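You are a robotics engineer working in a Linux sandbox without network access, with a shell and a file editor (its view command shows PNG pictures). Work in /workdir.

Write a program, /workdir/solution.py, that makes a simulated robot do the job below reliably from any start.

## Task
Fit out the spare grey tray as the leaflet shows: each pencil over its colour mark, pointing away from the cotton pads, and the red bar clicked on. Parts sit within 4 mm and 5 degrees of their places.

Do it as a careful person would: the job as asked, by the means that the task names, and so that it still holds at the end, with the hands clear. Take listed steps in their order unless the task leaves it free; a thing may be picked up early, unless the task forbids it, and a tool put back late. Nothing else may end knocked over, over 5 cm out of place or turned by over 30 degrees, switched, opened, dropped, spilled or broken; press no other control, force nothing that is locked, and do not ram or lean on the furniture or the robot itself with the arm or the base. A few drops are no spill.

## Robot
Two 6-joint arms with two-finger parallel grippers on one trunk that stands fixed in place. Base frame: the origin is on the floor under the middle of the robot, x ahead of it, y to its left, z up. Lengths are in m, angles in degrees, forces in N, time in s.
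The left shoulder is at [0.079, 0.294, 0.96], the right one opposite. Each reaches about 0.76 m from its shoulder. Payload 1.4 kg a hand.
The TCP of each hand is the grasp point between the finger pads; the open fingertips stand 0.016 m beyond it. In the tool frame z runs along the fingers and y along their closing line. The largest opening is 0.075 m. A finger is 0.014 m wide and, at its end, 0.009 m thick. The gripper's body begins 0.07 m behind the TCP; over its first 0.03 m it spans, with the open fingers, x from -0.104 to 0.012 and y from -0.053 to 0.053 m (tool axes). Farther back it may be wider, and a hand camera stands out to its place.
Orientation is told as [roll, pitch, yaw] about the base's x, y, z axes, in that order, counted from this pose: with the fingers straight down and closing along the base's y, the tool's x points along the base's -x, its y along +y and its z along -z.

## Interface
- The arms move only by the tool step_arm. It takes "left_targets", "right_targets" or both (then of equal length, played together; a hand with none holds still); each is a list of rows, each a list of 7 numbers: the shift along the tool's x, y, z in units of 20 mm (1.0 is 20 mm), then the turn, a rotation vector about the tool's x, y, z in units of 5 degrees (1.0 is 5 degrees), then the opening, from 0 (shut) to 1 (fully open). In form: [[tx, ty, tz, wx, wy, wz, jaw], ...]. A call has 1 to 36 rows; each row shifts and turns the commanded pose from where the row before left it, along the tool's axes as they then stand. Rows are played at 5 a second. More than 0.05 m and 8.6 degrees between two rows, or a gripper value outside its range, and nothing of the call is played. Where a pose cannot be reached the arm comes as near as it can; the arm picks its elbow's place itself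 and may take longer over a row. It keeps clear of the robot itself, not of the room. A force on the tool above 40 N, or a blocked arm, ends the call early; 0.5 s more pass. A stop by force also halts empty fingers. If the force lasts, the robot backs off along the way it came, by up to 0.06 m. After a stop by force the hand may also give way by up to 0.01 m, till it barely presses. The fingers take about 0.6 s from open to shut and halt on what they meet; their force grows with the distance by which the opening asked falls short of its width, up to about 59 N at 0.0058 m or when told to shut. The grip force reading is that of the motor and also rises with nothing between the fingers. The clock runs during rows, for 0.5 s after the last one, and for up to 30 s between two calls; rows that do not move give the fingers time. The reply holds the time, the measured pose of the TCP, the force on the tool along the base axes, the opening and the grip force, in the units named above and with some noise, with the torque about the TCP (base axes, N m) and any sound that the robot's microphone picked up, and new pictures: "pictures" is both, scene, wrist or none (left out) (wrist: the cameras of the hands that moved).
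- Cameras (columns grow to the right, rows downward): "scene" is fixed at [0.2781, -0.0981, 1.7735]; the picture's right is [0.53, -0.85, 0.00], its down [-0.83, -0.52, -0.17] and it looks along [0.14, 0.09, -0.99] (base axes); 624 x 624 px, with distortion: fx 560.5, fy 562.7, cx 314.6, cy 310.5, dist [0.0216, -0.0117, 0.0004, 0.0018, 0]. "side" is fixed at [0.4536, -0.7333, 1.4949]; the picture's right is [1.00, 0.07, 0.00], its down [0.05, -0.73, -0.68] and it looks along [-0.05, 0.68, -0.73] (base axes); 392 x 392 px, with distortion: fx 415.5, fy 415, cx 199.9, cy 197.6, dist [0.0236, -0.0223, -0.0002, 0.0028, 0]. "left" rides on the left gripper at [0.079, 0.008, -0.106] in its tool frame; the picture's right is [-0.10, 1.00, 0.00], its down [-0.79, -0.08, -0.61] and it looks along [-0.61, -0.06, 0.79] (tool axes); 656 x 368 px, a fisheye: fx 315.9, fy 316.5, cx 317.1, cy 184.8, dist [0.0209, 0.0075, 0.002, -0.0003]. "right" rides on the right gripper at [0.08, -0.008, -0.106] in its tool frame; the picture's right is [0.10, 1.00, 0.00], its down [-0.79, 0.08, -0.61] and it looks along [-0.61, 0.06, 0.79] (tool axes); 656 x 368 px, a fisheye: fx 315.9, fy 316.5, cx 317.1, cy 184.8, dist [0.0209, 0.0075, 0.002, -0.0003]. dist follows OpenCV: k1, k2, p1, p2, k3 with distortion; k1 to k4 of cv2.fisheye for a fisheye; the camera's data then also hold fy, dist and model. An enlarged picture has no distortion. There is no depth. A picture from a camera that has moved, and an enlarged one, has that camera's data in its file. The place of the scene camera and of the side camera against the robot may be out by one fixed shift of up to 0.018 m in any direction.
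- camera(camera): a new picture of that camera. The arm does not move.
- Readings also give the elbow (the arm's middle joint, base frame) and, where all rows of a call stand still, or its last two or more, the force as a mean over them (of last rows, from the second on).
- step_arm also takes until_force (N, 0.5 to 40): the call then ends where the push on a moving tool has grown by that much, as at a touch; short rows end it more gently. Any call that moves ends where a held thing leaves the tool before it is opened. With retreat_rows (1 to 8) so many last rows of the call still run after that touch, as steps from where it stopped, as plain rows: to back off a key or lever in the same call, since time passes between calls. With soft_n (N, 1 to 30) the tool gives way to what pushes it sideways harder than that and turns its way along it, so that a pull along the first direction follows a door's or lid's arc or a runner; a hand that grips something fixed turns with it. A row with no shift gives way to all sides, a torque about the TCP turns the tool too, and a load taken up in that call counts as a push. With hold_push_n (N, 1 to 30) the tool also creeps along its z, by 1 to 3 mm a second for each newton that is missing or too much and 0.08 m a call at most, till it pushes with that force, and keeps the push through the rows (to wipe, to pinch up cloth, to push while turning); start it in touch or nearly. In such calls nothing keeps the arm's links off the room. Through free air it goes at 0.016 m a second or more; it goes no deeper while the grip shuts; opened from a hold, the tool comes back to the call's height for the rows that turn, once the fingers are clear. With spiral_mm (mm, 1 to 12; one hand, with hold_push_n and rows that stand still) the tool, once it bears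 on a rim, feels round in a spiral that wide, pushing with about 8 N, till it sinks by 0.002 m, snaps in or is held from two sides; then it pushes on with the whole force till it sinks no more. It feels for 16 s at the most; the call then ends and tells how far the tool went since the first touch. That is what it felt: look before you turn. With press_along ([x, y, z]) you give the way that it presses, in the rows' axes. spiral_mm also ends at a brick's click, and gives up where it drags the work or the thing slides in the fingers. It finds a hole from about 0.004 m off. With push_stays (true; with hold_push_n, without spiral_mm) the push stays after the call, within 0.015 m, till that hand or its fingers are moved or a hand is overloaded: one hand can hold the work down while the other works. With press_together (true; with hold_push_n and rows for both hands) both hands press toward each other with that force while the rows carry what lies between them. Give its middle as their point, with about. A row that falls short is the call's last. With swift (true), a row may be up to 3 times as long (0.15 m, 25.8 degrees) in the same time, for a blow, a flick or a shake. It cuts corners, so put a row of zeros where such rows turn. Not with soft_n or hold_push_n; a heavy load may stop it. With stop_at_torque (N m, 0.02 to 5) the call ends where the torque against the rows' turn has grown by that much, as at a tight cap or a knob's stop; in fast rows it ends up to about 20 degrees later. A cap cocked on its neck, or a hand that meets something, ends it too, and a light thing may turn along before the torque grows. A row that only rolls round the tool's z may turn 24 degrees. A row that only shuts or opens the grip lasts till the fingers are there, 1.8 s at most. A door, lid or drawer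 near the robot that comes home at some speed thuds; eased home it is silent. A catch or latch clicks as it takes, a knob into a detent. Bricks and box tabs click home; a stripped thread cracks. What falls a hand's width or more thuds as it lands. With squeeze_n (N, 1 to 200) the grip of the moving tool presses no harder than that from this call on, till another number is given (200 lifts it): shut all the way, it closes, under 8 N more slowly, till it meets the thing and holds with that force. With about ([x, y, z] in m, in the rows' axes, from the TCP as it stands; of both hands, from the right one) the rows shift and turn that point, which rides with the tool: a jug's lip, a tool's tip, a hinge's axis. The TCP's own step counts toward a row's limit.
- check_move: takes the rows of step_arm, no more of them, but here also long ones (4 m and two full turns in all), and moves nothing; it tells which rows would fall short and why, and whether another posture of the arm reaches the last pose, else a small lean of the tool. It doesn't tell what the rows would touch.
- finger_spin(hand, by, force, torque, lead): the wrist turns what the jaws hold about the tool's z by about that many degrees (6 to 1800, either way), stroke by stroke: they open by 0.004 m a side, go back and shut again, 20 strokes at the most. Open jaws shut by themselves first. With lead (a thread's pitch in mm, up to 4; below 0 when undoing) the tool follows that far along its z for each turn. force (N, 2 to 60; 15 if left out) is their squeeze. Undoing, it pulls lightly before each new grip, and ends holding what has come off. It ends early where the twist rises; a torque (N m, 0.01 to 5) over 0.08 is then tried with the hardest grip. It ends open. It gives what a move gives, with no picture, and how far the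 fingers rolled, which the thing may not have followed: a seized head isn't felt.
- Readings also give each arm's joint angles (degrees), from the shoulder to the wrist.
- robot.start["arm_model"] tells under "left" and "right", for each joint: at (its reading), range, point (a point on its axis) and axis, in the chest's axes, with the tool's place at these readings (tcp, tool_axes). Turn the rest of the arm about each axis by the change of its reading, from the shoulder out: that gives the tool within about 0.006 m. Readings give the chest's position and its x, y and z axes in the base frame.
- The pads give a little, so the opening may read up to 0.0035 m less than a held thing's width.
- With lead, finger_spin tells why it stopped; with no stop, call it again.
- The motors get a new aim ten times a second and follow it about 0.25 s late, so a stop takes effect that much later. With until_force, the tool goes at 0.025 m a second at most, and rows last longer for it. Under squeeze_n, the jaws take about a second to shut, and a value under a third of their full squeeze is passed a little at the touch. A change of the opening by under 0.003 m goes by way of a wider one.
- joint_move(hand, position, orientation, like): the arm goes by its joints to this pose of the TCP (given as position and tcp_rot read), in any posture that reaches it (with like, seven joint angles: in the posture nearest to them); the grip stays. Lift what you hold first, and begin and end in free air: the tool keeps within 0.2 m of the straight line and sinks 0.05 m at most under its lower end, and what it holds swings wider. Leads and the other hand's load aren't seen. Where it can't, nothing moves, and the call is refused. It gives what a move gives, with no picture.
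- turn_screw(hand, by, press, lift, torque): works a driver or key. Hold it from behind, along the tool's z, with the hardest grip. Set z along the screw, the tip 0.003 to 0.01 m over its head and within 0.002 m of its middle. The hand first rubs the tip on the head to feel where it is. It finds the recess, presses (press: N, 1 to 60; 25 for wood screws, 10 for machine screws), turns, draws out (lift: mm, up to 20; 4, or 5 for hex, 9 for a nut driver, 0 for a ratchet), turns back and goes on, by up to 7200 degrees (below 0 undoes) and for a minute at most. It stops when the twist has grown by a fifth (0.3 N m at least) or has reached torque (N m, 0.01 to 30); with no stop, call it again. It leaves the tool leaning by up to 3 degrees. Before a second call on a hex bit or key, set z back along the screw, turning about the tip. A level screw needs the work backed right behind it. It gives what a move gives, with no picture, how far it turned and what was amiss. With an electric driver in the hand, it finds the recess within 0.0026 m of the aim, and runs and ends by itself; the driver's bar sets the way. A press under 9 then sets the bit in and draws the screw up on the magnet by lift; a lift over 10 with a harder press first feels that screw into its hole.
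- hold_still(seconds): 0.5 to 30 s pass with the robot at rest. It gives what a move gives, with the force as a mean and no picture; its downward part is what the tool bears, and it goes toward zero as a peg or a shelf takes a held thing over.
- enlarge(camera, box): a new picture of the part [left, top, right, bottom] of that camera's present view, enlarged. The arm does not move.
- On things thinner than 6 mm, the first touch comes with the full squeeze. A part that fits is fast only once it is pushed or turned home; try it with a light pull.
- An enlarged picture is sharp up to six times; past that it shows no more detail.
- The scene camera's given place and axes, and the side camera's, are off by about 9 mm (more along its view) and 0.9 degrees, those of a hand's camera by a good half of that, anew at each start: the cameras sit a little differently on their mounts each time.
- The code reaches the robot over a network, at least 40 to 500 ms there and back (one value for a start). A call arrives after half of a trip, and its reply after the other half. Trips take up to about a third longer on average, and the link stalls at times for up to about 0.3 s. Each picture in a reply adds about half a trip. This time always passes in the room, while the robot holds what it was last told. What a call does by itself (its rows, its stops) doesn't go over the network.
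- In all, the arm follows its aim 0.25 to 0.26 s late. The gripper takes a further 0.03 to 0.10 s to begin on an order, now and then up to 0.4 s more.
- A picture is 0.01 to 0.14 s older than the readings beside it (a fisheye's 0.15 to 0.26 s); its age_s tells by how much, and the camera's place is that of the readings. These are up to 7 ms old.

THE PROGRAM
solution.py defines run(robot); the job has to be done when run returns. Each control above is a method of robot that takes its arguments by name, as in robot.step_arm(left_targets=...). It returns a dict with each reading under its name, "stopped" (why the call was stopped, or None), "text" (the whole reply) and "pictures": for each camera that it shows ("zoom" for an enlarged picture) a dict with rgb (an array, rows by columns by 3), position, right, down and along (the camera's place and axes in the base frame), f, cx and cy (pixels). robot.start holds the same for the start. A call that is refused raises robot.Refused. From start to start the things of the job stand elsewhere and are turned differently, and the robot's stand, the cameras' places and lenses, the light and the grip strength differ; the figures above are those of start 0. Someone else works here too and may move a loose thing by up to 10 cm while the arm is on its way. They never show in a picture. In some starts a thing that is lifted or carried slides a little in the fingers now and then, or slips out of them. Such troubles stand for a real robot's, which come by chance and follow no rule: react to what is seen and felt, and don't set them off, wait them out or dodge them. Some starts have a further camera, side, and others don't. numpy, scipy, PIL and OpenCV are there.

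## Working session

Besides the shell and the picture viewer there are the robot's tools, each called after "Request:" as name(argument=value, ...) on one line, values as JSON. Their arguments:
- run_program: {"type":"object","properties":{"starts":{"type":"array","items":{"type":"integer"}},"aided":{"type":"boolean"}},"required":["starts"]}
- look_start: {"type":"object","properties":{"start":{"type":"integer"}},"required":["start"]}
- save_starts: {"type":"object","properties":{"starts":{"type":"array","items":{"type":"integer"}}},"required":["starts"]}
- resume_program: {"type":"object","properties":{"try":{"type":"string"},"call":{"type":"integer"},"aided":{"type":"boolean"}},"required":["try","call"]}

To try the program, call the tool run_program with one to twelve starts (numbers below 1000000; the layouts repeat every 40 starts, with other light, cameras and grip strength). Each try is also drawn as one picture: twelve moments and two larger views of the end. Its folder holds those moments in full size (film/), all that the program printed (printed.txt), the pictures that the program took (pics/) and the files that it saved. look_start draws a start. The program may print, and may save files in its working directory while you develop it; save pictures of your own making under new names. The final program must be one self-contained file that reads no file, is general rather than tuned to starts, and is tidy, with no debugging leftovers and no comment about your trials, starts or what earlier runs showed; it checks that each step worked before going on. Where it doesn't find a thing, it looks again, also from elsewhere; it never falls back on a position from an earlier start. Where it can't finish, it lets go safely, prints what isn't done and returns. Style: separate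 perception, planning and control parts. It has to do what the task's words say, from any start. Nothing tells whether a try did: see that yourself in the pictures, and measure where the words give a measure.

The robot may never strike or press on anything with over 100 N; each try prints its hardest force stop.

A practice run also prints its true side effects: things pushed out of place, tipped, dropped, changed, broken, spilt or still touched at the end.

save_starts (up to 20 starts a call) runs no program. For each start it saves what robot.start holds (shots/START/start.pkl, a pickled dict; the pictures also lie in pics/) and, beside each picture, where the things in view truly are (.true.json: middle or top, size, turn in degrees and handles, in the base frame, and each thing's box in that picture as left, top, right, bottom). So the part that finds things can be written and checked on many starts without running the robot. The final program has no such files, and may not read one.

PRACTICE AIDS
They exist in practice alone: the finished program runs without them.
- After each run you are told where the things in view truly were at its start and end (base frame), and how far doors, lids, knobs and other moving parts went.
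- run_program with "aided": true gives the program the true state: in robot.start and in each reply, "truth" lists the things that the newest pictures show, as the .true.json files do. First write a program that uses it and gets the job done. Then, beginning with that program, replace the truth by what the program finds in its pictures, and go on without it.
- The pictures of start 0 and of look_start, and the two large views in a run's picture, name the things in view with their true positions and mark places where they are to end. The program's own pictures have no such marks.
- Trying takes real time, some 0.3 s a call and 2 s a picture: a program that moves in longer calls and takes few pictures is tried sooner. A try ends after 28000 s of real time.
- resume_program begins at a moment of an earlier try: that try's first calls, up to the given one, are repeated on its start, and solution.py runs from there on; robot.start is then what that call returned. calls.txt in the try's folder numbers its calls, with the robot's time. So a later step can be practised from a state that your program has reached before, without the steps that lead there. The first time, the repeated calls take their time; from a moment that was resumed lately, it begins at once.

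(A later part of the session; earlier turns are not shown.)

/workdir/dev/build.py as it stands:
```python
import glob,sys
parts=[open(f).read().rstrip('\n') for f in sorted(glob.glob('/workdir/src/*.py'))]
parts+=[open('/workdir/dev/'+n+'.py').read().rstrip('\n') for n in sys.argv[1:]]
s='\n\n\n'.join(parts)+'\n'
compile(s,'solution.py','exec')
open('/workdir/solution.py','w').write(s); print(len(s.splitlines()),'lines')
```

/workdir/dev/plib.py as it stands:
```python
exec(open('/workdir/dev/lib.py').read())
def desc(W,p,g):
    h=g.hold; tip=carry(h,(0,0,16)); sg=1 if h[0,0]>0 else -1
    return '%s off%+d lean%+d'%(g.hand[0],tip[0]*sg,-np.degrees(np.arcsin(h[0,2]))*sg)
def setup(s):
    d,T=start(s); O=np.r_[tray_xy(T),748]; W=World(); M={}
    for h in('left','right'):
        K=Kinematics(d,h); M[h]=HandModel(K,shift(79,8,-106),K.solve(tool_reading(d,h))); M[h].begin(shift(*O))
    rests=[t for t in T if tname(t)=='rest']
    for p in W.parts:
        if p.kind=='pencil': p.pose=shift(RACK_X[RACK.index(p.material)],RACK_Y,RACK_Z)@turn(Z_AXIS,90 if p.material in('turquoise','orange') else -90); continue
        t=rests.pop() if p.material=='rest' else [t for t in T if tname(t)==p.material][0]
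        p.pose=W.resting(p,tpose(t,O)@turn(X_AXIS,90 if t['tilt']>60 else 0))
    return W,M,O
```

```bash
cd /workdir && cat src/00_head.py src/20_model.py src/21_parts.py
```

```text
import contextlib
import copy
import functools
import itertools
import math
from collections import namedtuple

import cv2
import numpy as np
from scipy import ndimage
from scipy.optimize import linprog
from scipy.sparse.csgraph import dijkstra
from scipy.spatial import ConvexHull, KDTree
from scipy.spatial.transform import Rotation
# ======================================================================
# Models: the board, the tray, the parts and the hand
#
# The board's frame has its origin on the board under the tray's middle, x across the tray
# (from the red mark to the pink one), y along it (from the marks to the pads) and z up.
# A part's frame has its origin in the part's middle, x along it and z up as it is to sit.
# ======================================================================

UNKNOWN = "unknown"
COLOURS = ("red", "orange", "yellow", "green", "turquoise", "blue", "purple", "pink")
TONES = {name: np.log(np.array(rgb) + 8.0) for name, rgb in {
    "wood": (165, 140, 95), "table": (163, 157, 136), "backdrop": (150, 140, 115),
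    "floor": (101, 91, 74), "wall": (100, 93, 79), "rim": (127, 122, 109), "rail": (130, 100, 65),
    "red": (188, 54, 49), "orange": (230, 114, 38), "yellow": (235, 197, 40),
    "green": (78, 161, 59), "turquoise": (49, 163, 145), "blue": (54, 79, 157),
    "purple": (124, 66, 128), "pink": (240, 145, 160), "cedar": (228, 165, 110),
    "divider": (212, 202, 172), "rest": (54, 51, 44), "bar": (172, 60, 47),
    "pads": (220, 210, 181), "pink eraser": (220, 129, 112), "green eraser": (120, 165, 111),
    "band": (205, 155, 80), "finger": (65, 61, 52)}.items()}
SIDE_SHADE, SHEEN = 0.5, math.log(240)
GROUNDS = ("wood", "table", "floor")
CREASED = ("rail", "wall", "divider", "pads", "pink eraser", "green eraser")

BOARD_HEIGHT, CHEST_FRONT = 748.0, 160.0
BOARD_X, BOARD_Y, TABLE_Z = (-85, 255), (-305, 375), -8.0
WORK_X, WORK_Y = (-115, 340), (-410, 480)
DRAG_X, DRAG_Y = (-95, 305), (-385, 530)
FLOOR_Z, RIB_Z, RIM_Z = 4.1, 10.0, 30.0
TRAY_HALF = (67.0, 151.0)
PITCH = 15.5
DIVIDER_Y, REST_Y, BAR_Y, PENCIL_Y = 38.5, (-5.0, -105.0), -55.0, -58.0
RACK_X, RACK_Y, RACK_Z = -48.0 + 38.0 * np.arange(8), 275.0, 18.8
DIVIDER_STAND = (175.0, 120.0)
PENCIL_RADIUS, PAINT = 3.55, (-87.5, 69.0)
FINGERTIP, FULL_OPENING = 16.0, 75.0


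def rod(axis, span, centre, radii, material, sides=12, sharp=True):
    angles = np.arange(sides) * 2 * np.pi / sides
    return Solid([np.insert(np.array(centre) + r * np.array([math.cos(a), math.sin(a)]), axis, s)
                  for a in angles for s, r in zip(span, radii)], material, sharp)


def notched(span, notches, depth, heights, width, material):
    """A rail along x with V notches in its top."""
    low, high = heights
    solids = [box(span, width, (low, high - depth), material)]
    for a, b in zip([None] + list(notches), list(notches) + [None]):
        left = [(span[0], high - depth), (span[0], high)] if a is None else [(a, high - depth), (a + depth, high)]
        right = [(span[1], high - depth), (span[1], high)] if b is None else [(b, high - depth), (b - depth, high)]
        solids.append(prism(left + right, 1, width, material))
    return solids


def mark_x(colour):
    return (COLOURS.index(colour) - 3.5) * PITCH


def board_solids():
    solids = [box(BOARD_X, BOARD_Y, (TABLE_Z, 0), "wood"),
              box((-105, 345), (-400, 600), (-40, TABLE_Z), "table", False)]
    for s in (-1, 1):
        for t in (-1, 1):
            solids.append(box((s * 71, s * 77), (t * 135, t * 161), (0, 7), "rail"))
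            solids.append(box((s * 51, s * 77), (t * 155, t * 161), (0, 7), "rail"))
        for y, half, top in ((-10, 3.4, 5.5), (55, 3.4, 5.5), (DIVIDER_STAND[1], 1.9, 8.2)):
            solids.append(box((145, 205), (y + s * half, y + s * (half + 4)), (0, top), "rail"))
    for y in (RACK_Y - 45, RACK_Y + 45):
        solids += notched((-65, 235), RACK_X, 7, (0, 20.8), (y - 4, y + 4), "rail")
    return solids


def tray_solids():
    wx, wy = TRAY_HALF
    solids = [box((-wx, wx), (-wy, wy), (0, FLOOR_Z), "floor", False)]
    for colour in COLOURS:
        x = (mark_x(colour) - 4, mark_x(colour) + 4)
        solids.append(box(x, (-146, -122), (FLOOR_Z, FLOOR_Z + 0.1), colour))
        solids.append(box(x, (-wy, -wy + 0.3), (5, 27), colour))
    for s in (-1, 1):
        solids.append(box((s * wx, s * (wx + 2.1)), (-149, 149), (0, 28.5), "wall"))
        solids.append(box((-65, 65), (s * wy, s * (wy + 2)), (0, 28.5), "wall"))
        solids.append(rod(1, (-149, 149), (s * 68.65, 28.9), (1.3, 1.3), "rim"))
        solids.append(rod(0, (-65, 65), (s * 152.6, 28.9), (1.3, 1.3), "rim"))
        for t in (-1, 1):
            solids.append(box((s * 65, s * 70.3), (t * 149, t * 154.3), (0, 30.3), UNKNOWN, False))
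            solids.append(box((s * 69, s * 73), (BAR_Y + t * 7.7, BAR_Y + t * 10.7), (16, 30), UNKNOWN, False))
        for y, half, top in ((DIVIDER_Y, 5, 28), (REST_Y[0], 6.4, 20), (REST_Y[1], 6.4, 20)):
            solids.append(box((s * 62, s * wx), (y - half, y + half), (0, top), UNKNOWN, False))
    ribs = [((x - 1.5, x + 1.5), (52, 142)) for x in (-2.5, 1.9, 53.1)]
    ribs += [((-60, -10), (y - 1.5, y + 1.5)) for y in (61, 91.7, 105.3, 135.7)]
    return solids + [box(x, y, (0, RIB_Z), "wall", False) for x, y in ribs]


def surroundings():
    """What the hand must keep clear of besides: the table top and the leaning leaflet."""
    return [box((-400, 700), (-700, 900), (-60, TABLE_Z), "table", False),
            prism([(345, TABLE_Z), (520, 327), (600, 327), (600, TABLE_Z)], 1, (-450, 420), UNKNOWN, False)]


def chest_solids():
    """The plate that carries the arms, in the base frame."""
    return [box((-200, CHEST_FRONT), (-430, 430), (845, 919), UNKNOWN, False)]


def block(size, material):
    return [box(*((-s / 2, s / 2) for s in size), material)]


def pads_solids():
    return block((95.2, 43.2, 24.4), "pads") + block((2.5, 44, 25), "band")


def pencil_solids(colour):
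    r = PENCIL_RADIUS
    return [rod(0, PAINT, (0, 0), (r, r), colour, 16),
            rod(0, (PAINT[1], 81), (0, 0), (r, 1.6), "cedar", 8),
            rod(0, (81, 87.3), (0, 0), (1.6, 0.3), colour, 8)]


def rest_solids():
    return notched((-66.3, 66.3), [mark_x(c) for c in COLOURS], 6.9, (-8.8, 8.8), (-3, 3), "rest")


def bar_solids():
    solids = [box((-73.5, 73.5), (-7, 7), (-3.1, -0.6), "bar"),
              box((-24, 24), (-4, 4), (-0.6, 11.4), "bar"),
              box((-58.7, 58.7), (-5, 5), (-9.3, -3.1), "bar")]
    return solids + [prism([(s * 73.5, -3.1), (s * 70.6, -3.1), (s * 70.6, -9.5), (s * 72.5, -11.4),
                            (s * 73.5, -11.4)], 1, (-7, 7), "bar") for s in (-1, 1)]


def finger_solids(opening, material="finger"):
    """The two fingers in the tool's frame."""
    sections = [(FINGERTIP, 6.5, -6.5, 0.1, 2.95, 2.95), (-11.1, 6.4, -28.5, 0.78, 7.9, 4.0),
                (-50.0, 7.0, -65.7, 4.2, 24.0, 10.0)]
    return [Solid([(x, side * (opening / 2 + y), z) for z, front, back, inner, outer, rear in pair
                   for x, y in ((front, inner), (back, inner), (front, outer), (back, rear))], material)
            for side in (-1, 1) for pair in (sections[:2], sections[1:])]


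def hand_solids(opening):
    """The room that a hand takes up, in the tool's frame: its fingers, in steps from the tips, and all the rest."""
    fingers = [box((back, 7), (side * opening / 2, side * (opening / 2 + thickness)), z, UNKNOWN)
               for z, back, thickness in (((2.5, FINGERTIP), -7, 9), ((-14, 2.5), -30.5, 9.5),
                                          ((-35, -14), -51, 18), ((-70, -35), -88, 25)) for side in (-1, 1)]
    body = [box((-104, 12), (-53, 53), (-100, -70), UNKNOWN), box((-85, 0), (-40, 40), (-250, -100), UNKNOWN),
            box((0, 70), (-14, 14), (-130, -104), UNKNOWN), box((64, 96), (-24, 24), (-126, -92), UNKNOWN)]
    return fingers, body


@functools.lru_cache(maxsize=None)
def hand_points(opening):
    """Points on the fingers and on the rest of a hand, for an opening in whole millimetres."""
    fingers, body = hand_solids(opening)
    steps = [points[points[:, 2] == points[:, 2].max()] for points in (wire([s], 2.5) for s in fingers[2:])]
    return np.vstack([wire(fingers[:2], 3.0), *steps]), wire(body, 14)


def hand_mask(opening):
    """What of the hand may hide things from its camera, with a margin."""
    solids = [box((-104, 16), (-opening / 2 - 30, opening / 2 + 30), (-75, -49), UNKNOWN, False),
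              box((-104, 16), (-56, 56), (-130, -62), UNKNOWN, False)]
    for finger in finger_solids(opening):
        grown = finger.corners[:, None] + 0.8 * np.array(list(itertools.product((-1, 1), repeat=3)))
        solids.append(Solid(grown.reshape(-1, 3), UNKNOWN, False))
    return solids
class Part:
    """A thing to fit: its shape, its place in the tray, and where it is believed to be.

    `rolls` are the turns about its long axis in which it can lie, `twins` the turns that leave it
    looking the same, `repeats` the shifts along it that nearly do, and `bite` how far below its top
    the fingertips take it. It is `seated` while notches or slots hold it true. It has no `pose` while
    it is held or lost. `tried` lists the grasps that it has been taken with. It is `fitted` once it
    has been seen in its place, or else `left` as near to it as it can be brought.
    """

    TOLERANCE = np.array([3.3, 4.5])

    def __init__(self, name, kind, material, solids, goal, rolls, twins, bite):
        self.name, self.kind, self.material, self.solids = name, kind, material, solids
        self.goal, self.rolls, self.twins, self.bite = goal, rolls, twins, bite
        self.points = wire(solids, 4.0)
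        self.half = np.abs(self.points).max(0)
        self.repeats = PITCH * np.array([-1, 1, -2, 2] if material == "rest" else [])
        self.pose, self.tried = None, []
        self.seated = self.fitted = self.left = False

    def lies(self):
        """The ways in which it can lie along a given line."""
        ends = (0, 180) if self.kind == "pencil" else (0,)
        return [turn(Z_AXIS, end) @ turn(X_AXIS, roll) for end in ends for roll in self.rolls]

    def upright(self, t):
        """The same pose, named so that the part's z points as far up as it can."""
        if self.kind == "pencil":
            return t @ turn(X_AXIS, math.degrees(math.atan2(-t[2, 1], t[2, 2])))
        return max((t @ twin for twin in self.twins), key=lambda p: round(p[2, 2], 3))

    def sits(self, t, leniency=1.0):
        """Tells whether a pose is near enough to the part's place, below which it cannot truly be."""
        if t is None:
            return False
        t = shift(z=max(self.goal[2, 3] - t[2, 3], 0)) @ self.upright(t)
        return any(np.all(gap(self.goal, t @ twin) < leniency * self.TOLERANCE) for twin in self.twins)

    def homed(self, t):
        """The guess, if it is worth one, that a wall seen at about a pose has dropped into its slots."""
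        offset = inverse(self.goal) @ t
        near = np.hypot(*offset[:2, 3]) < 25 and abs(offset[0, 0]) > 0.95
        return [(self.goal, lying_spread(self.goal, 1.5, 0.6, 1.0, 1.0))] if near and self.kind == "wall" else []

    def seen_at(self, t):
        """Takes note of the pose that the part shows in at its place, or that it does not (None)."""
        self.fitted = self.sits(t)
        self.seated = self.fitted and self.kind != "block"
        self.pose = self.pose if t is None else self.upright(t)
        if self.seated:
            self.pose = self.goal @ shift(carry(inverse(self.goal), t[:3, 3])[0] * (self.kind == "pencil"))


def parts_in_order():
    """The parts in the order of the leaflet's steps."""
    reversible = [np.eye(4), turn(Z_AXIS, 180)]
    even = reversible + [turn(X_AXIS, 180), turn(Y_AXIS, 180)]
    any_roll = (0, 90, -90, 180)
    parts = [Part("divider", "wall", "divider", block((132.6, 3, 26), "divider"),
                  shift(0, DIVIDER_Y, FLOOR_Z + 13), (0, 90), even, 13.0)]
    parts += [Part(name + " pencil rest", "wall", "rest", rest_solids(), shift(0, y, FLOOR_Z + 8.8),
                   any_roll, reversible, 14.5) for name, y in zip(("first", "second"), REST_Y)]
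    parts += [Part(colour + " pencil", "pencil", colour, pencil_solids(colour),
                   shift(mark_x(colour), PENCIL_Y, 19.7) @ turn(Z_AXIS, -90), (0,), [np.eye(4)], 7.3)
              for colour in reversed(COLOURS)]
    parts.append(Part("cotton pads", "block", "pads", pads_solids(),
                      shift(27.5, 97, FLOOR_Z + 12.2) @ turn(Z_AXIS, 90), (0, 90), even, 14.0))
    parts += [Part(name, "block", name, block((55.6, 23.6, 14.8), name), shift(-35, y, FLOOR_Z + 7.2),
                   (0, 90), even, 6.5) for name, y in (("green eraser", 76.5), ("pink eraser", 120.5))]
    parts.append(Part("red bar", "bar", "bar", bar_solids(), shift(0, BAR_Y, 33.1), any_roll, reversible, 8.0))
    return parts


class World:
    """The board with all that is known to lie on it or beside it."""

    def __init__(self):
        self.board, self.tray, self.parts = board_solids(), tray_solids(), parts_in_order()

    def shapes(self, wanted):
        """The solids of the wanted ones among the parts that lie at a known place."""
        return [s for p in self.parts if p.pose is not None and wanted(p) for s in placed(p.solids, p.pose)]

    def solids(self, without=None):
        return self.board + self.tray + self.shapes(lambda part: part is not without)

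    def obstacles(self, without=None):
        """What a hand has to keep clear of. The fingertips may just touch the ground."""
        return [s.at(shift(z=-2.5)) if s.material in GROUNDS else s for s in self.solids(without) + surroundings()]

    def resting(self, part, level):
        """The pose in which a part, let down from a level pose, comes to lie on what is under it."""
        along, across = level[:3, 0], np.cross(Z_AXIS, level[:3, 0])
        width = np.abs(across @ level[:3, :3]) @ part.half
        u, v = (a.ravel() for a in np.meshgrid(np.linspace(-1, 1, 61) * (part.half[0] - 0.7),
                                               np.array([-1, 0, 1]) * max(width - 1.2, 0.3)))
        offsets = u[:, None] * along + v[:, None] * across
        over = turn(along, 180)
        belly = height_at(placed(part.solids, over @ pose(level[:3, :3])), carry(over, offsets))
        solids, points = self.solids(part), level[:3, 3] + offsets
        leeway = (-0.7, 0.7) if part.kind == "pencil" else (-2, -1, 0, 1, 2)
        ground = np.min([height_at(solids, points + side * across) for side in leeway], 0)
        needed = (np.maximum(ground, TABLE_Z) + belly).clip(-100)
        answer = linprog([1, 1, 1, 0.3 * width, 0.3 * width], -np.column_stack([np.ones_like(u), u, -u, v, -v]),
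                         -needed, bounds=[(None, None)] + [(0, 0.5)] * 4).x
        pitch, roll = np.arctan([answer[1] - answer[2], answer[3] - answer[4]])
        rotation = rotation_of(along * roll * (width > 10) - across * pitch)
        return pose(rotation @ level[:3, :3], [*level[:2, 3], answer[0]])

    def lying(self, part, level):
        """Where a part lies near a level pose, and how unsure that is (in the part's frame)."""
        guess = self.resting(part, level)
        covariance = lying_spread(guess, 4, 0.9, 1.3, 3)
        for x, y in ((5, 0), (-5, 0), (0, 4), (0, -4)):
            other = self.resting(part, shift(*(x * level[:3, 0] + y * np.cross(Z_AXIS, level[:3, 0]))) @ level)
            other[:2, 3] = guess[:2, 3]
            step = step_of(inverse(guess) @ other)
            covariance += np.outer(step, step) / 4
        return guess, covariance


def lying_spread(t, level, height, tilt, yaw):
    """The covariance, in its own frame, of a part that lies at pose `t`."""
    axes = np.kron(np.eye(2), t[:3, :3].T)
    return axes @ np.diag(np.array([level, level, height, tilt, tilt, yaw]) ** 2) @ axes.T


def height_at(solids, points):
    """The height of the topmost solid over each point; minus infinity where there is none."""
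    eye = np.r_[points[:, :2].mean(0), 1e6]
    rays = unit(points * [1, 1, 0] - eye)
    return eye[2] + cast(solids, eye, rays)[1] * rays[:, 2]
```

```bash
cd /workdir && python dev/build.py dbg && (timeout 400 python dev/t25.py 7 14 > /tmp/a.txt & timeout 400 python dev/t25.py 8 2 > /tmp/b.txt; wait; cat /tmp/a.txt /tmp/b.txt)
```

```text
2749 lines
7 [ 256. -145.] di5 fi3 se10S3 pi3 pu2 bl3 tu3 gr3 ye5 or6 re5 co8p-15 gr6^2p-26 pi7^2p-26 re4 97s
14 [256. -45.] di4 fi3 se4 pi3 pu2 bl2 tu2 gr2 ye4 or4 re5 co0 gr6^2p-26 pi8^2p-26 re14H^2 122s
8 [256.   5.] di4 fi3 se7 pi3 pu2 bl2 tu2 gr2 ye4 or4 re5 coD5(60,50)r46:0 gr8^2p-26 pi14S7^2p-26 re2 108s
2 [256. -95.] di5 fi6 se20H pi3 pu2 bl2 tu4 gr3 ye5 or5 re5 co0 gr6^2p-26 pi7^2p-26 re3 106s
```

Request:
run_program(starts=[47,48,52,54,65,41,44,46,49,51,57,63], aided=true)

```text
start 47: the program ran to its end; ended at 1050 s after 398 calls; force stops 0; side effects: none; picture: runs/038_start47/film.png
truly, at the start (base frame, m): tray divider middle [0.431, -0.025, 0.761], turned -90.0 degrees; pencil rest middle [0.495, -0.174, 0.757], turned 102.0 degrees; pencil rest middle [0.355, -0.375, 0.757], turned -42.0 degrees; carmine studio pencil middle [0.322, 0.13, 0.767], turned -90.0 degrees; tangerine studio pencil middle [0.436, 0.13, 0.767], turned 90.0 degrees; lemon studio pencil middle [0.208, 0.13, 0.767], turned -90.0 degrees; leaf studio pencil middle [0.398, 0.13, 0.767], turned -90.0 degrees; turquoise studio pencil middle [0.284, 0.13, 0.767], turned 90.0 degrees; cobalt studio pencil middle [0.474, 0.13, 0.767], turned -90.0 degrees; plum studio pencil middle [0.246, 0.13, 0.767], turned -90.0 degrees; blush studio pencil middle [0.36, 0.13, 0.767], turned -90.0 degrees; banded cotton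 pad bundle middle [0.198, -0.424, 0.76], turned 73.0 degrees; pink block eraser middle [0.451, -0.342, 0.755], turned -171.0 degrees; green block eraser middle [0.358, -0.506, 0.747], turned -81.0 degrees; clip bar middle [0.442, -0.285, 0.758], turned 87.0 degrees; spare grey tray middle [0.256, -0.145, 0.763], turned -90.0 degrees
truly, at the end (base frame, m): tray divider middle [0.255, -0.107, 0.765], turned -90.0 degrees; pencil rest middle [0.257, -0.251, 0.761], turned 90.0 degrees; pencil rest middle [0.256, -0.151, 0.761], turned -90.0 degrees; carmine studio pencil middle [0.202, -0.204, 0.768], turned -90.0 degrees; tangerine studio pencil middle [0.218, -0.203, 0.768], turned -90.0 degrees; lemon studio pencil middle [0.233, -0.207, 0.768], turned -90.0 degrees; leaf studio pencil middle [0.249, -0.205, 0.768], turned -90.0 degrees; turquoise studio pencil middle [0.264, -0.204, 0.768], turned -90.0 degrees; cobalt studio pencil middle [0.28, -0.204, 0.768], turned -90.0 degrees; plum studio pencil middle [0.295, -0.203, 0.768], turned -90.0 degrees; blush studio pencil middle [0.311, -0.204, 0.768], turned -90.0 degrees; banded cotton pad bundle middle [0.282, -0.046, 0.764], turned -91.0 degrees; pink block eraser middle [0.218, -0.025, 0.759], turned -90.0 degrees; green block eraser middle [0.219, -0.07, 0.759], turned -90.0 degrees; clip bar middle [0.256, -0.201, 0.782], turned 90.0 degrees

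start 48: the program ran to its end; ended at 1615 s after 539 calls; force stops 0; side effects: none; picture: runs/038_start48/film.png
truly, at the start (base frame, m): tray divider middle [0.431, 0.125, 0.761], turned -90.0 degrees; pencil rest middle [0.546, 0.046, 0.749], turned -161.0 degrees; pencil rest middle [0.492, -0.168, 0.757], turned 8.0 degrees; carmine studio pencil middle [0.322, 0.28, 0.767], turned -90.0 degrees; tangerine studio pencil middle [0.436, 0.28, 0.767], turned 90.0 degrees; lemon studio pencil middle [0.208, 0.28, 0.767], turned -90.0 degrees; leaf studio pencil middle [0.398, 0.28, 0.767], turned -90.0 degrees; turquoise studio pencil middle [0.284, 0.28, 0.767], turned 90.0 degrees; cobalt studio pencil middle [0.474, 0.28, 0.767], turned -90.0 degrees; plum studio pencil middle [0.246, 0.28, 0.767], turned -90.0 degrees; blush studio pencil middle [0.36, 0.28, 0.767], turned -90.0 degrees; banded cotton pad bundle middle [0.195, -0.308, 0.759], turned -91.0 degrees; pink block eraser middle [0.268, -0.347, 0.747], turned -74.0 degrees; green block eraser middle [0.446, -0.115, 0.755], turned -22.0 degrees; clip bar middle [0.416, -0.28, 0.757], turned -21.0 degrees; pencil project board middle [0.341, 0.04, 0.754], turned -90.0 degrees
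truly, at the end (base frame, m): tray divider middle [0.255, 0.045, 0.765], turned -90.0 degrees; pencil rest middle [0.256, -0.099, 0.761], turned -90.0 degrees; pencil rest middle [0.256, 0.001, 0.761], turned 90.0 degrees; carmine studio pencil middle [0.202, -0.05, 0.768], turned -90.0 degrees; tangerine studio pencil middle [0.217, -0.051, 0.768], turned -90.0 degrees; lemon studio pencil middle [0.233, -0.052, 0.768], turned -90.0 degrees; leaf studio pencil middle [0.248, -0.051, 0.768], turned -90.0 degrees; turquoise studio pencil middle [0.264, -0.052, 0.768], turned -90.0 degrees; cobalt studio pencil middle [0.279, -0.053, 0.768], turned -90.0 degrees; plum studio pencil middle [0.295, -0.05, 0.768], turned -90.0 degrees; blush studio pencil middle [0.31, -0.053, 0.768], turned -90.0 degrees; banded cotton pad bundle middle [0.283, 0.103, 0.764], turned -90.0 degrees; pink block eraser middle [0.219, 0.126, 0.759], turned -92.0 degrees; green block eraser middle [0.221, 0.081, 0.759], turned -91.0 degrees; clip bar middle [0.255, -0.049, 0.781], turned -90.0 degrees

start 52: the program ran to its end; ended at 1119 s after 429 calls; force stops 0; side effects: none; picture: runs/038_start52/film.png
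truly, at the start (base frame, m): tray divider middle [0.531, 0.075, 0.761], turned -90.0 degrees; pencil rest middle [0.627, -0.02, 0.755], turned -87.0 degrees; pencil rest middle [0.479, -0.084, 0.757], turned 12.0 degrees; carmine studio pencil middle [0.422, 0.23, 0.767], turned -90.0 degrees; tangerine studio pencil middle [0.536, 0.23, 0.767], turned 90.0 degrees; lemon studio pencil middle [0.308, 0.23, 0.767], turned -90.0 degrees; leaf studio pencil middle [0.498, 0.23, 0.767], turned -90.0 degrees; turquoise studio pencil middle [0.384, 0.23, 0.767], turned 90.0 degrees; cobalt studio pencil middle [0.574, 0.23, 0.767], turned -90.0 degrees; plum studio pencil middle [0.346, 0.23, 0.767], turned -90.0 degrees; blush studio pencil middle [0.46, 0.23, 0.767], turned -90.0 degrees; banded cotton pad bundle middle [0.559, -0.247, 0.76], turned -105.0 degrees; pink block eraser middle [0.623, -0.114, 0.753], turned -155.0 degrees; green block eraser middle [0.544, -0.132, 0.755], turned 164.0 degrees; clip bar middle [0.483, -0.265, 0.759], turned 2.0 degrees; spare grey tray middle [0.356, -0.045, 0.763], turned -90.0 degrees
truly, at the end (base frame, m): tray divider middle [0.355, -0.007, 0.765], turned -90.0 degrees; pencil rest middle [0.356, -0.151, 0.761], turned -90.0 degrees; pencil rest middle [0.355, -0.051, 0.761], turned -90.0 degrees; carmine studio pencil middle [0.301, -0.103, 0.768], turned -90.0 degrees; tangerine studio pencil middle [0.317, -0.104, 0.768], turned -90.0 degrees; lemon studio pencil middle [0.333, -0.103, 0.768], turned -90.0 degrees; leaf studio pencil middle [0.348, -0.101, 0.768], turned -90.0 degrees; turquoise studio pencil middle [0.363, -0.102, 0.768], turned -90.0 degrees; cobalt studio pencil middle [0.379, -0.103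, 0.768], turned -90.0 degrees; plum studio pencil middle [0.395, -0.103, 0.768], turned -90.0 degrees; blush studio pencil middle [0.41, -0.103, 0.768], turned -90.0 degrees; banded cotton pad bundle middle [0.383, 0.05, 0.764], turned -90.0 degrees; pink block eraser middle [0.321, 0.075, 0.759], turned -90.0 degrees; green block eraser middle [0.321, 0.03, 0.759], turned 90.0 degrees; clip bar middle [0.356, -0.1, 0.782], turned -90.0 degrees

start 54: the program ran to its end; ended at 1806 s after 563 calls; force stops 0; side effects: none; picture: runs/038_start54/film.png
truly, at the start (base frame, m): tray divider middle [0.431, 0.075, 0.761], turned -90.0 degrees; pencil rest middle [0.45, 0.033, 0.757], turned 80.0 degrees; pencil rest middle [0.406, -0.152, 0.757], turned -17.0 degrees; carmine studio pencil middle [0.322, 0.23, 0.767], turned -90.0 degrees; tangerine studio pencil middle [0.436, 0.23, 0.767], turned 90.0 degrees; lemon studio pencil middle [0.208, 0.23, 0.767], turned -90.0 degrees; leaf studio pencil middle [0.398, 0.23, 0.767], turned -90.0 degrees; turquoise studio pencil middle [0.284, 0.23, 0.767], turned 90.0 degrees; cobalt studio pencil middle [0.474, 0.23, 0.767], turned -90.0 degrees; plum studio pencil middle [0.246, 0.23, 0.767], turned -90.0 degrees; blush studio pencil middle [0.36, 0.23, 0.767], turned -90.0 degrees; banded cotton pad bundle middle [0.299, -0.389, 0.757], turned -37.0 degrees; pink block eraser middle [0.288, -0.242, 0.755], turned -14.0 degrees; green block eraser middle [0.305, -0.306, 0.755], turned -84.0 degrees; clip bar middle [0.541, -0.153, 0.747], turned -1.0 degrees; pencil project board middle [0.341, -0.01, 0.754], turned -90.0 degrees
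truly, at the end (base frame, m): tray divider middle [0.255, -0.008, 0.765], turned -90.0 degrees; pencil rest middle [0.255, -0.052, 0.761], turned -90.0 degrees; pencil rest middle [0.255, -0.152, 0.761], turned -90.0 degrees; carmine studio pencil middle [0.201, -0.104, 0.768], turned -90.0 degrees; tangerine studio pencil middle [0.217, -0.105, 0.768], turned -90.0 degrees; lemon studio pencil middle [0.232, -0.105, 0.768], turned -90.0 degrees; leaf studio pencil middle [0.248, -0.105, 0.768], turned -90.0 degrees; turquoise studio pencil middle [0.263, -0.105, 0.768], turned -90.0 degrees; cobalt studio pencil middle [0.279, -0.104, 0.768], turned -90.0 degrees; plum studio pencil middle [0.294, -0.105, 0.768], turned -90.0 degrees; blush studio pencil middle [0.31, -0.105, 0.768], turned -90.0 degrees; banded cotton pad bundle middle [0.284, 0.049, 0.764], turned 90.0 degrees; pink block eraser middle [0.221, 0.075, 0.759], turned 90.0 degrees; green block eraser middle [0.219, 0.031, 0.759], turned -90.0 degrees; clip bar middle [0.255, -0.101, 0.782], turned -90.0 degrees

start 65: the program ran to its end; ended at 1201 s after 463 calls; force stops 0; side effects: none; picture: runs/038_start65/film.png
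truly, at the start (base frame, m): tray divider middle [0.581, 0.025, 0.761], turned -90.0 degrees; pencil rest middle [0.682, 0.157, 0.743], turned -17.0 degrees; pencil rest middle [0.699, -0.091, 0.749], turned -179.0 degrees; carmine studio pencil middle [0.472, 0.18, 0.767], turned -90.0 degrees; tangerine studio pencil middle [0.586, 0.18, 0.767], turned 90.0 degrees; lemon studio pencil middle [0.358, 0.18, 0.767], turned -90.0 degrees; leaf studio pencil middle [0.548, 0.18, 0.767], turned -90.0 degrees; turquoise studio pencil middle [0.434, 0.18, 0.767], turned 90.0 degrees; cobalt studio pencil middle [0.624, 0.18, 0.767], turned -90.0 degrees; plum studio pencil middle [0.396, 0.18, 0.767], turned -90.0 degrees; blush studio pencil middle [0.51, 0.18, 0.767], turned -90.0 degrees; banded cotton pad bundle middle [0.386, -0.298, 0.76], turned 175.0 degrees; pink block eraser middle [0.436, -0.369, 0.755], turned -157.0 degrees; green block eraser middle [0.587, -0.365, 0.755], turned 55.0 degrees; clip bar middle [0.617, -0.246, 0.758], turned 116.0 degrees; spare grey tray middle [0.406, -0.095, 0.763], turned -90.0 degrees
truly, at the end (base frame, m): tray divider middle [0.407, -0.054, 0.765], turned -90.0 degrees; pencil rest middle [0.408, -0.098, 0.761], turned -90.0 degrees; pencil rest middle [0.408, -0.198, 0.761], turned -90.0 degrees; carmine studio pencil middle [0.353, -0.15, 0.768], turned -90.0 degrees; tangerine studio pencil middle [0.369, -0.15, 0.768], turned -90.0 degrees; lemon studio pencil middle [0.384, -0.151, 0.768], turned -90.0 degrees; leaf studio pencil middle [0.4, -0.15, 0.768], turned -90.0 degrees; turquoise studio pencil middle [0.415, -0.151, 0.768], turned -90.0 degrees; cobalt studio pencil middle [0.431, -0.149, 0.768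], turned -90.0 degrees; plum studio pencil middle [0.446, -0.152, 0.768], turned -90.0 degrees; blush studio pencil middle [0.462, -0.152, 0.768], turned -90.0 degrees; banded cotton pad bundle middle [0.436, 0.002, 0.764], turned -90.0 degrees; pink block eraser middle [0.372, 0.025, 0.759], turned -90.0 degrees; green block eraser middle [0.372, -0.016, 0.759], turned 90.0 degrees; clip bar middle [0.407, -0.149, 0.782], turned 90.0 degrees

start 41: the program ran to its end; ended at 1034 s after 381 calls; force stops 0; side effects: none; picture: runs/038_start41/film.png
truly, at the start (base frame, m): tray divider middle [0.581, 0.075, 0.761], turned -90.0 degrees; pencil rest middle [0.582, 0.042, 0.757], turned 99.0 degrees; pencil rest middle [0.605, -0.027, 0.757], turned 76.0 degrees; carmine studio pencil middle [0.472, 0.23, 0.767], turned -90.0 degrees; tangerine studio pencil middle [0.586, 0.23, 0.767], turned 90.0 degrees; lemon studio pencil middle [0.358, 0.23, 0.767], turned -90.0 degrees; leaf studio pencil middle [0.548, 0.23, 0.767], turned -90.0 degrees; turquoise studio pencil middle [0.434, 0.23, 0.767], turned 90.0 degrees; cobalt studio pencil middle [0.624, 0.23, 0.767], turned -90.0 degrees; plum studio pencil middle [0.396, 0.23, 0.767], turned -90.0 degrees; blush studio pencil middle [0.51, 0.23, 0.767], turned -90.0 degrees; banded cotton pad bundle middle [0.393, -0.393, 0.752], turned 160.0 degrees; pink block eraser middle [0.482, -0.319, 0.755], turned -71.0 degrees; green block eraser middle [0.496, -0.394, 0.747], turned 8.0 degrees; clip bar middle [0.657, -0.198, 0.757], turned 45.0 degrees; spare grey tray middle [0.406, -0.045, 0.763], turned -90.0 degrees
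truly, at the end (base frame, m): tray divider middle [0.407, -0.006, 0.765], turned -90.0 degrees; pencil rest middle [0.407, -0.05, 0.761], turned 90.0 degrees; pencil rest middle [0.407, -0.15, 0.761], turned 90.0 degrees; carmine studio pencil middle [0.352, -0.103, 0.768], turned -90.0 degrees; tangerine studio pencil middle [0.368, -0.103, 0.768], turned -90.0 degrees; lemon studio pencil middle [0.383, -0.103, 0.768], turned -90.0 degrees; leaf studio pencil middle [0.399, -0.103, 0.768], turned -90.0 degrees; turquoise studio pencil middle [0.414, -0.103, 0.768], turned -90.0 degrees; cobalt studio pencil middle [0.43, -0.101, 0.768], turned -90.0 degrees; plum studio pencil middle [0.445, -0.103, 0.768], turned -90.0 degrees; blush studio pencil middle [0.461, -0.104, 0.768], turned -90.0 degrees; banded cotton pad bundle middle [0.436, 0.052, 0.764], turned -90.0 degrees; pink block eraser middle [0.372, 0.076, 0.759], turned -90.0 degrees; green block eraser middle [0.374, 0.033, 0.759], turned -90.0 degrees; clip bar middle [0.407, -0.1, 0.782], turned 90.0 degrees

start 44: the program ran to its end; ended at 1623 s after 584 calls; force stops 0; side effects: none; picture: runs/038_start44/film.png
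truly, at the start (base frame, m): tray divider middle [0.481, 0.175, 0.761], turned -90.0 degrees; pencil rest middle [0.459, -0.106, 0.757], turned 105.0 degrees; pencil rest middle [0.601, 0.167, 0.749], turned -169.0 degrees; carmine studio pencil middle [0.372, 0.33, 0.767], turned -90.0 degrees; tangerine studio pencil middle [0.486, 0.33, 0.767], turned 90.0 degrees; lemon studio pencil middle [0.258, 0.33, 0.767], turned -90.0 degrees; leaf studio pencil middle [0.448, 0.33, 0.767], turned -90.0 degrees; turquoise studio pencil middle [0.334, 0.33, 0.767], turned 90.0 degrees; cobalt studio pencil middle [0.524, 0.33, 0.767], turned -90.0 degrees; plum studio pencil middle [0.296, 0.33, 0.767], turned -90.0 degrees; blush studio pencil middle [0.41, 0.33, 0.767], turned -90.0 degrees; banded cotton pad bundle middle [0.353, -0.261, 0.758], turned -7.0 degrees; pink block eraser middle [0.55, 0.1, 0.755], turned -172.0 degrees; green block eraser middle [0.462, -0.239, 0.755], turned 40.0 degrees; clip bar middle [0.569, -0.042, 0.756], turned 9.0 degrees; spare grey tray middle [0.306, 0.055, 0.763], turned -90.0 degrees
truly, at the end (base frame, m): tray divider middle [0.306, 0.094, 0.765], turned -90.0 degrees; pencil rest middle [0.307, 0.05, 0.761], turned 90.0 degrees; pencil rest middle [0.307, -0.05, 0.761], turned 90.0 degrees; carmine studio pencil middle [0.253, 0.001, 0.768], turned -90.0 degrees; tangerine studio pencil middle [0.268, -0.003, 0.768], turned -90.0 degrees; lemon studio pencil middle [0.284, -0.003, 0.768], turned -90.0 degrees; leaf studio pencil middle [0.299, -0.002, 0.768], turned -90.0 degrees; turquoise studio pencil middle [0.315, -0.004, 0.768], turned -90.0 degrees; cobalt studio pencil middle [0.33, 0.0, 0.768], turned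 -90.0 degrees; plum studio pencil middle [0.346, -0.004, 0.768], turned -90.0 degrees; blush studio pencil middle [0.361, -0.003, 0.768], turned -90.0 degrees; banded cotton pad bundle middle [0.334, 0.149, 0.764], turned 91.0 degrees; pink block eraser middle [0.271, 0.175, 0.759], turned -90.0 degrees; green block eraser middle [0.27, 0.13, 0.759], turned -91.0 degrees; clip bar middle [0.306, 0.0, 0.782], turned 90.0 degrees

start 46: the program ran to its end; ended at 924 s after 386 calls; force stops 0; side effects: none; picture: runs/038_start46/film.png
truly, at the start (base frame, m): tray divider middle [0.481, 0.025, 0.761], turned -90.0 degrees; pencil rest middle [0.586, 0.179, 0.754], turned 146.0 degrees; pencil rest middle [0.459, -0.155, 0.757], turned -90.0 degrees; carmine studio pencil middle [0.372, 0.18, 0.767], turned -90.0 degrees; tangerine studio pencil middle [0.486, 0.18, 0.767], turned 90.0 degrees; lemon studio pencil middle [0.258, 0.18, 0.767], turned -90.0 degrees; leaf studio pencil middle [0.448, 0.18, 0.767], turned -90.0 degrees; turquoise studio pencil middle [0.334, 0.18, 0.767], turned 90.0 degrees; cobalt studio pencil middle [0.524, 0.18, 0.767], turned -90.0 degrees; plum studio pencil middle [0.296, 0.18, 0.767], turned -90.0 degrees; blush studio pencil middle [0.41, 0.18, 0.767], turned -90.0 degrees; banded cotton pad bundle middle [0.504, -0.232, 0.76], turned -12.0 degrees; pink block eraser middle [0.474, -0.373, 0.755], turned 13.0 degrees; green block eraser middle [0.387, -0.306, 0.755], turned 41.0 degrees; clip bar middle [0.21, -0.403, 0.756], turned -10.0 degrees; spare grey tray middle [0.306, -0.095, 0.763], turned -90.0 degrees
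truly, at the end (base frame, m): tray divider middle [0.307, -0.056, 0.765], turned -90.0 degrees; pencil rest middle [0.307, -0.101, 0.761], turned 90.0 degrees; pencil rest middle [0.307, -0.201, 0.761], turned -90.0 degrees; carmine studio pencil middle [0.253, -0.152, 0.768], turned -90.0 degrees; tangerine studio pencil middle [0.268, -0.153, 0.768], turned -90.0 degrees; lemon studio pencil middle [0.284, -0.152, 0.768], turned -90.0 degrees; leaf studio pencil middle [0.299, -0.154, 0.768], turned -90.0 degrees; turquoise studio pencil middle [0.315, -0.153, 0.768], turned -90.0 degrees; cobalt studio pencil middle [0.33, -0.15, 0.768], turned -90.0 degrees; plum studio pencil middle [0.346, -0.151, 0.768], turned -90.0 degrees; blush studio pencil middle [0.361, -0.152, 0.768], turned -90.0 degrees; banded cotton pad bundle middle [0.335, 0.002, 0.764], turned 91.0 degrees; pink block eraser middle [0.271, 0.025, 0.759], turned -90.0 degrees; green block eraser middle [0.27, -0.019, 0.759], turned 90.0 degrees; clip bar middle [0.307, -0.15, 0.782], turned -90.0 degrees

start 49: the program ran to its end; ended at 1016 s after 434 calls; force stops 0; side effects: none; picture: runs/038_start49/film.png
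truly, at the start (base frame, m): tray divider middle [0.531, 0.125, 0.761], turned -90.0 degrees; pencil rest middle [0.648, 0.185, 0.749], turned 15.0 degrees; pencil rest middle [0.55, 0.075, 0.757], turned 91.0 degrees; carmine studio pencil middle [0.422, 0.28, 0.767], turned -90.0 degrees; tangerine studio pencil middle [0.536, 0.28, 0.767], turned 90.0 degrees; lemon studio pencil middle [0.308, 0.28, 0.767], turned -90.0 degrees; leaf studio pencil middle [0.498, 0.28, 0.767], turned -90.0 degrees; turquoise studio pencil middle [0.384, 0.28, 0.767], turned 90.0 degrees; cobalt studio pencil middle [0.574, 0.28, 0.767], turned -90.0 degrees; plum studio pencil middle [0.346, 0.28, 0.767], turned -90.0 degrees; blush studio pencil middle [0.46, 0.28, 0.767], turned -90.0 degrees; banded cotton pad bundle middle [0.372, -0.209, 0.76], turned 168.0 degrees; pink block eraser middle [0.513, -0.159, 0.755], turned 90.0 degrees; green block eraser middle [0.266, -0.244, 0.754], turned -128.0 degrees; clip bar middle [0.497, -0.258, 0.758], turned -10.0 degrees; spare grey tray middle [0.356, 0.005, 0.763], turned -90.0 degrees
truly, at the end (base frame, m): tray divider middle [0.357, 0.044, 0.765], turned -90.0 degrees; pencil rest middle [0.357, -0.1, 0.761], turned 90.0 degrees; pencil rest middle [0.357, 0.0, 0.761], turned 90.0 degrees; carmine studio pencil middle [0.303, -0.051, 0.768], turned -90.0 degrees; tangerine studio pencil middle [0.318, -0.052, 0.768], turned -90.0 degrees; lemon studio pencil middle [0.334, -0.052, 0.768], turned -90.0 degrees; leaf studio pencil middle [0.349, -0.051, 0.768], turned -90.0 degrees; turquoise studio pencil middle [0.365, -0.053, 0.768], turned -90.0 degrees; cobalt studio pencil middle [0.38, -0.053, 0.768], turned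 -90.0 degrees; plum studio pencil middle [0.396, -0.052, 0.768], turned -90.0 degrees; blush studio pencil middle [0.411, -0.054, 0.768], turned -90.0 degrees; banded cotton pad bundle middle [0.385, 0.103, 0.764], turned -91.0 degrees; pink block eraser middle [0.322, 0.127, 0.759], turned 90.0 degrees; green block eraser middle [0.324, 0.083, 0.759], turned -90.0 degrees; clip bar middle [0.357, -0.05, 0.782], turned 90.0 degrees

start 51: the program ran to its end; ended at 920 s after 378 calls; force stops 0; side effects: none; picture: runs/038_start51/film.png
truly, at the start (base frame, m): tray divider middle [0.581, 0.175, 0.761], turned -90.0 degrees; pencil rest middle [0.696, 0.136, 0.749], turned -4.0 degrees; pencil rest middle [0.559, 0.146, 0.757], turned -81.0 degrees; carmine studio pencil middle [0.472, 0.33, 0.767], turned -90.0 degrees; tangerine studio pencil middle [0.586, 0.33, 0.767], turned 90.0 degrees; lemon studio pencil middle [0.358, 0.33, 0.767], turned -90.0 degrees; leaf studio pencil middle [0.548, 0.33, 0.767], turned -90.0 degrees; turquoise studio pencil middle [0.434, 0.33, 0.767], turned 90.0 degrees; cobalt studio pencil middle [0.624, 0.33, 0.767], turned -90.0 degrees; plum studio pencil middle [0.396, 0.33, 0.767], turned -90.0 degrees; blush studio pencil middle [0.51, 0.33, 0.767], turned -90.0 degrees; banded cotton pad bundle middle [0.353, -0.246, 0.76], turned 107.0 degrees; pink block eraser middle [0.496, -0.242, 0.755], turned -178.0 degrees; green block eraser middle [0.565, -0.135, 0.755], turned 23.0 degrees; clip bar middle [0.616, -0.104, 0.759], turned -180.0 degrees
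truly, at the end (base frame, m): tray divider middle [0.406, 0.094, 0.765], turned -90.0 degrees; pencil rest middle [0.407, -0.05, 0.761], turned 90.0 degrees; pencil rest middle [0.407, 0.05, 0.761], turned -90.0 degrees; carmine studio pencil middle [0.353, -0.003, 0.768], turned -90.0 degrees; tangerine studio pencil middle [0.368, -0.003, 0.768], turned -90.0 degrees; lemon studio pencil middle [0.384, -0.004, 0.768], turned -90.0 degrees; leaf studio pencil middle [0.399, -0.002, 0.768], turned -90.0 degrees; turquoise studio pencil middle [0.415, -0.003, 0.768], turned -90.0 degrees; cobalt studio pencil middle [0.43, -0.003, 0.768], turned -90.0 degrees; plum studio pencil middle [0.446, -0.002, 0.768], turned -90.0 degrees; blush studio pencil middle [0.461, -0.005, 0.768], turned -90.0 degrees; banded cotton pad bundle middle [0.434, 0.153, 0.764], turned 91.0 degrees; pink block eraser middle [0.373, 0.176, 0.759], turned -90.0 degrees; green block eraser middle [0.373, 0.131, 0.759], turned 89.0 degrees; clip bar middle [0.406, 0.0, 0.782], turned 90.0 degrees

start 57: the program ran to its end; ended at 1071 s after 374 calls; force stops 0; side effects: none; picture: runs/038_start57/film.png
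truly, at the start (base frame, m): tray divider middle [0.481, 0.025, 0.761], turned -90.0 degrees; pencil rest middle [0.442, -0.181, 0.757], turned 179.0 degrees; pencil rest middle [0.391, -0.319, 0.757], turned 84.0 degrees; carmine studio pencil middle [0.372, 0.18, 0.767], turned -90.0 degrees; tangerine studio pencil middle [0.486, 0.18, 0.767], turned 90.0 degrees; lemon studio pencil middle [0.258, 0.18, 0.767], turned -90.0 degrees; leaf studio pencil middle [0.448, 0.18, 0.767], turned -90.0 degrees; turquoise studio pencil middle [0.334, 0.18, 0.767], turned 90.0 degrees; cobalt studio pencil middle [0.524, 0.18, 0.767], turned -90.0 degrees; plum studio pencil middle [0.296, 0.18, 0.767], turned -90.0 degrees; blush studio pencil middle [0.41, 0.18, 0.767], turned -90.0 degrees; banded cotton pad bundle middle [0.285, -0.438, 0.757], turned -113.0 degrees; pink block eraser middle [0.366, -0.416, 0.753], turned 28.0 degrees; green block eraser middle [0.491, -0.241, 0.755], turned -171.0 degrees; clip bar middle [0.569, -0.187, 0.751], turned 180.0 degrees; pencil project board middle [0.391, -0.06, 0.754], turned -90.0 degrees
truly, at the end (base frame, m): tray divider middle [0.304, -0.056, 0.765], turned -90.0 degrees; pencil rest middle [0.304, -0.2, 0.761], turned -90.0 degrees; pencil rest middle [0.304, -0.1, 0.761], turned 90.0 degrees; carmine studio pencil middle [0.25, -0.152, 0.768], turned -90.0 degrees; tangerine studio pencil middle [0.265, -0.151, 0.768], turned -90.0 degrees; lemon studio pencil middle [0.281, -0.154, 0.768], turned -90.0 degrees; leaf studio pencil middle [0.296, -0.153, 0.768], turned -90.0 degrees; turquoise studio pencil middle [0.312, -0.151, 0.768], turned -90.0 degrees; cobalt studio pencil middle [0.327, -0.153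, 0.768], turned -90.0 degrees; plum studio pencil middle [0.343, -0.152, 0.768], turned -90.0 degrees; blush studio pencil middle [0.358, -0.152, 0.768], turned -90.0 degrees; banded cotton pad bundle middle [0.333, 0.002, 0.764], turned -90.0 degrees; pink block eraser middle [0.268, 0.026, 0.759], turned 90.0 degrees; green block eraser middle [0.268, -0.018, 0.759], turned 90.0 degrees; clip bar middle [0.304, -0.15, 0.782], turned -90.0 degrees

start 63: the program ran to its end; ended at 1162 s after 449 calls; force stops 0; side effects: none; picture: runs/038_start63/film.png
truly, at the start (base frame, m): tray divider middle [0.581, 0.075, 0.761], turned -90.0 degrees; pencil rest middle [0.685, 0.021, 0.755], turned 99.0 degrees; pencil rest middle [0.302, 0.02, 0.749], turned -5.0 degrees; carmine studio pencil middle [0.472, 0.23, 0.767], turned -90.0 degrees; tangerine studio pencil middle [0.586, 0.23, 0.767], turned 90.0 degrees; lemon studio pencil middle [0.358, 0.23, 0.767], turned -90.0 degrees; leaf studio pencil middle [0.548, 0.23, 0.767], turned -90.0 degrees; turquoise studio pencil middle [0.434, 0.23, 0.767], turned 90.0 degrees; cobalt studio pencil middle [0.624, 0.23, 0.767], turned -90.0 degrees; plum studio pencil middle [0.396, 0.23, 0.767], turned -90.0 degrees; blush studio pencil middle [0.51, 0.23, 0.767], turned -90.0 degrees; banded cotton pad bundle middle [0.41, -0.373, 0.758], turned 26.0 degrees; pink block eraser middle [0.626, -0.117, 0.755], turned 14.0 degrees; green block eraser middle [0.577, -0.262, 0.755], turned -4.0 degrees; clip bar middle [0.626, -0.209, 0.758], turned 93.0 degrees; spare grey tray middle [0.406, -0.045, 0.763], turned -90.0 degrees
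truly, at the end (base frame, m): tray divider middle [0.406, -0.006, 0.765], turned -90.0 degrees; pencil rest middle [0.406, -0.05, 0.761], turned 90.0 degrees; pencil rest middle [0.406, -0.15, 0.761], turned -90.0 degrees; carmine studio pencil middle [0.351, -0.103, 0.768], turned -90.0 degrees; tangerine studio pencil middle [0.367, -0.102, 0.768], turned -90.0 degrees; lemon studio pencil middle [0.382, -0.102, 0.768], turned -90.0 degrees; leaf studio pencil middle [0.398, -0.104, 0.768], turned -90.0 degrees; turquoise studio pencil middle [0.413, -0.103, 0.768], turned -90.0 degrees; cobalt studio pencil middle [0.429, -0.103, 0.768], turned -90.0 degrees; plum studio pencil middle [0.444, -0.104, 0.768], turned -90.0 degrees; blush studio pencil middle [0.46, -0.106, 0.768], turned -90.0 degrees; banded cotton pad bundle middle [0.434, 0.052, 0.764], turned 90.0 degrees; pink block eraser middle [0.371, 0.074, 0.759], turned 90.0 degrees; green block eraser middle [0.371, 0.032, 0.759], turned -90.0 degrees; clip bar middle [0.406, -0.1, 0.782], turned 90.0 degrees
```

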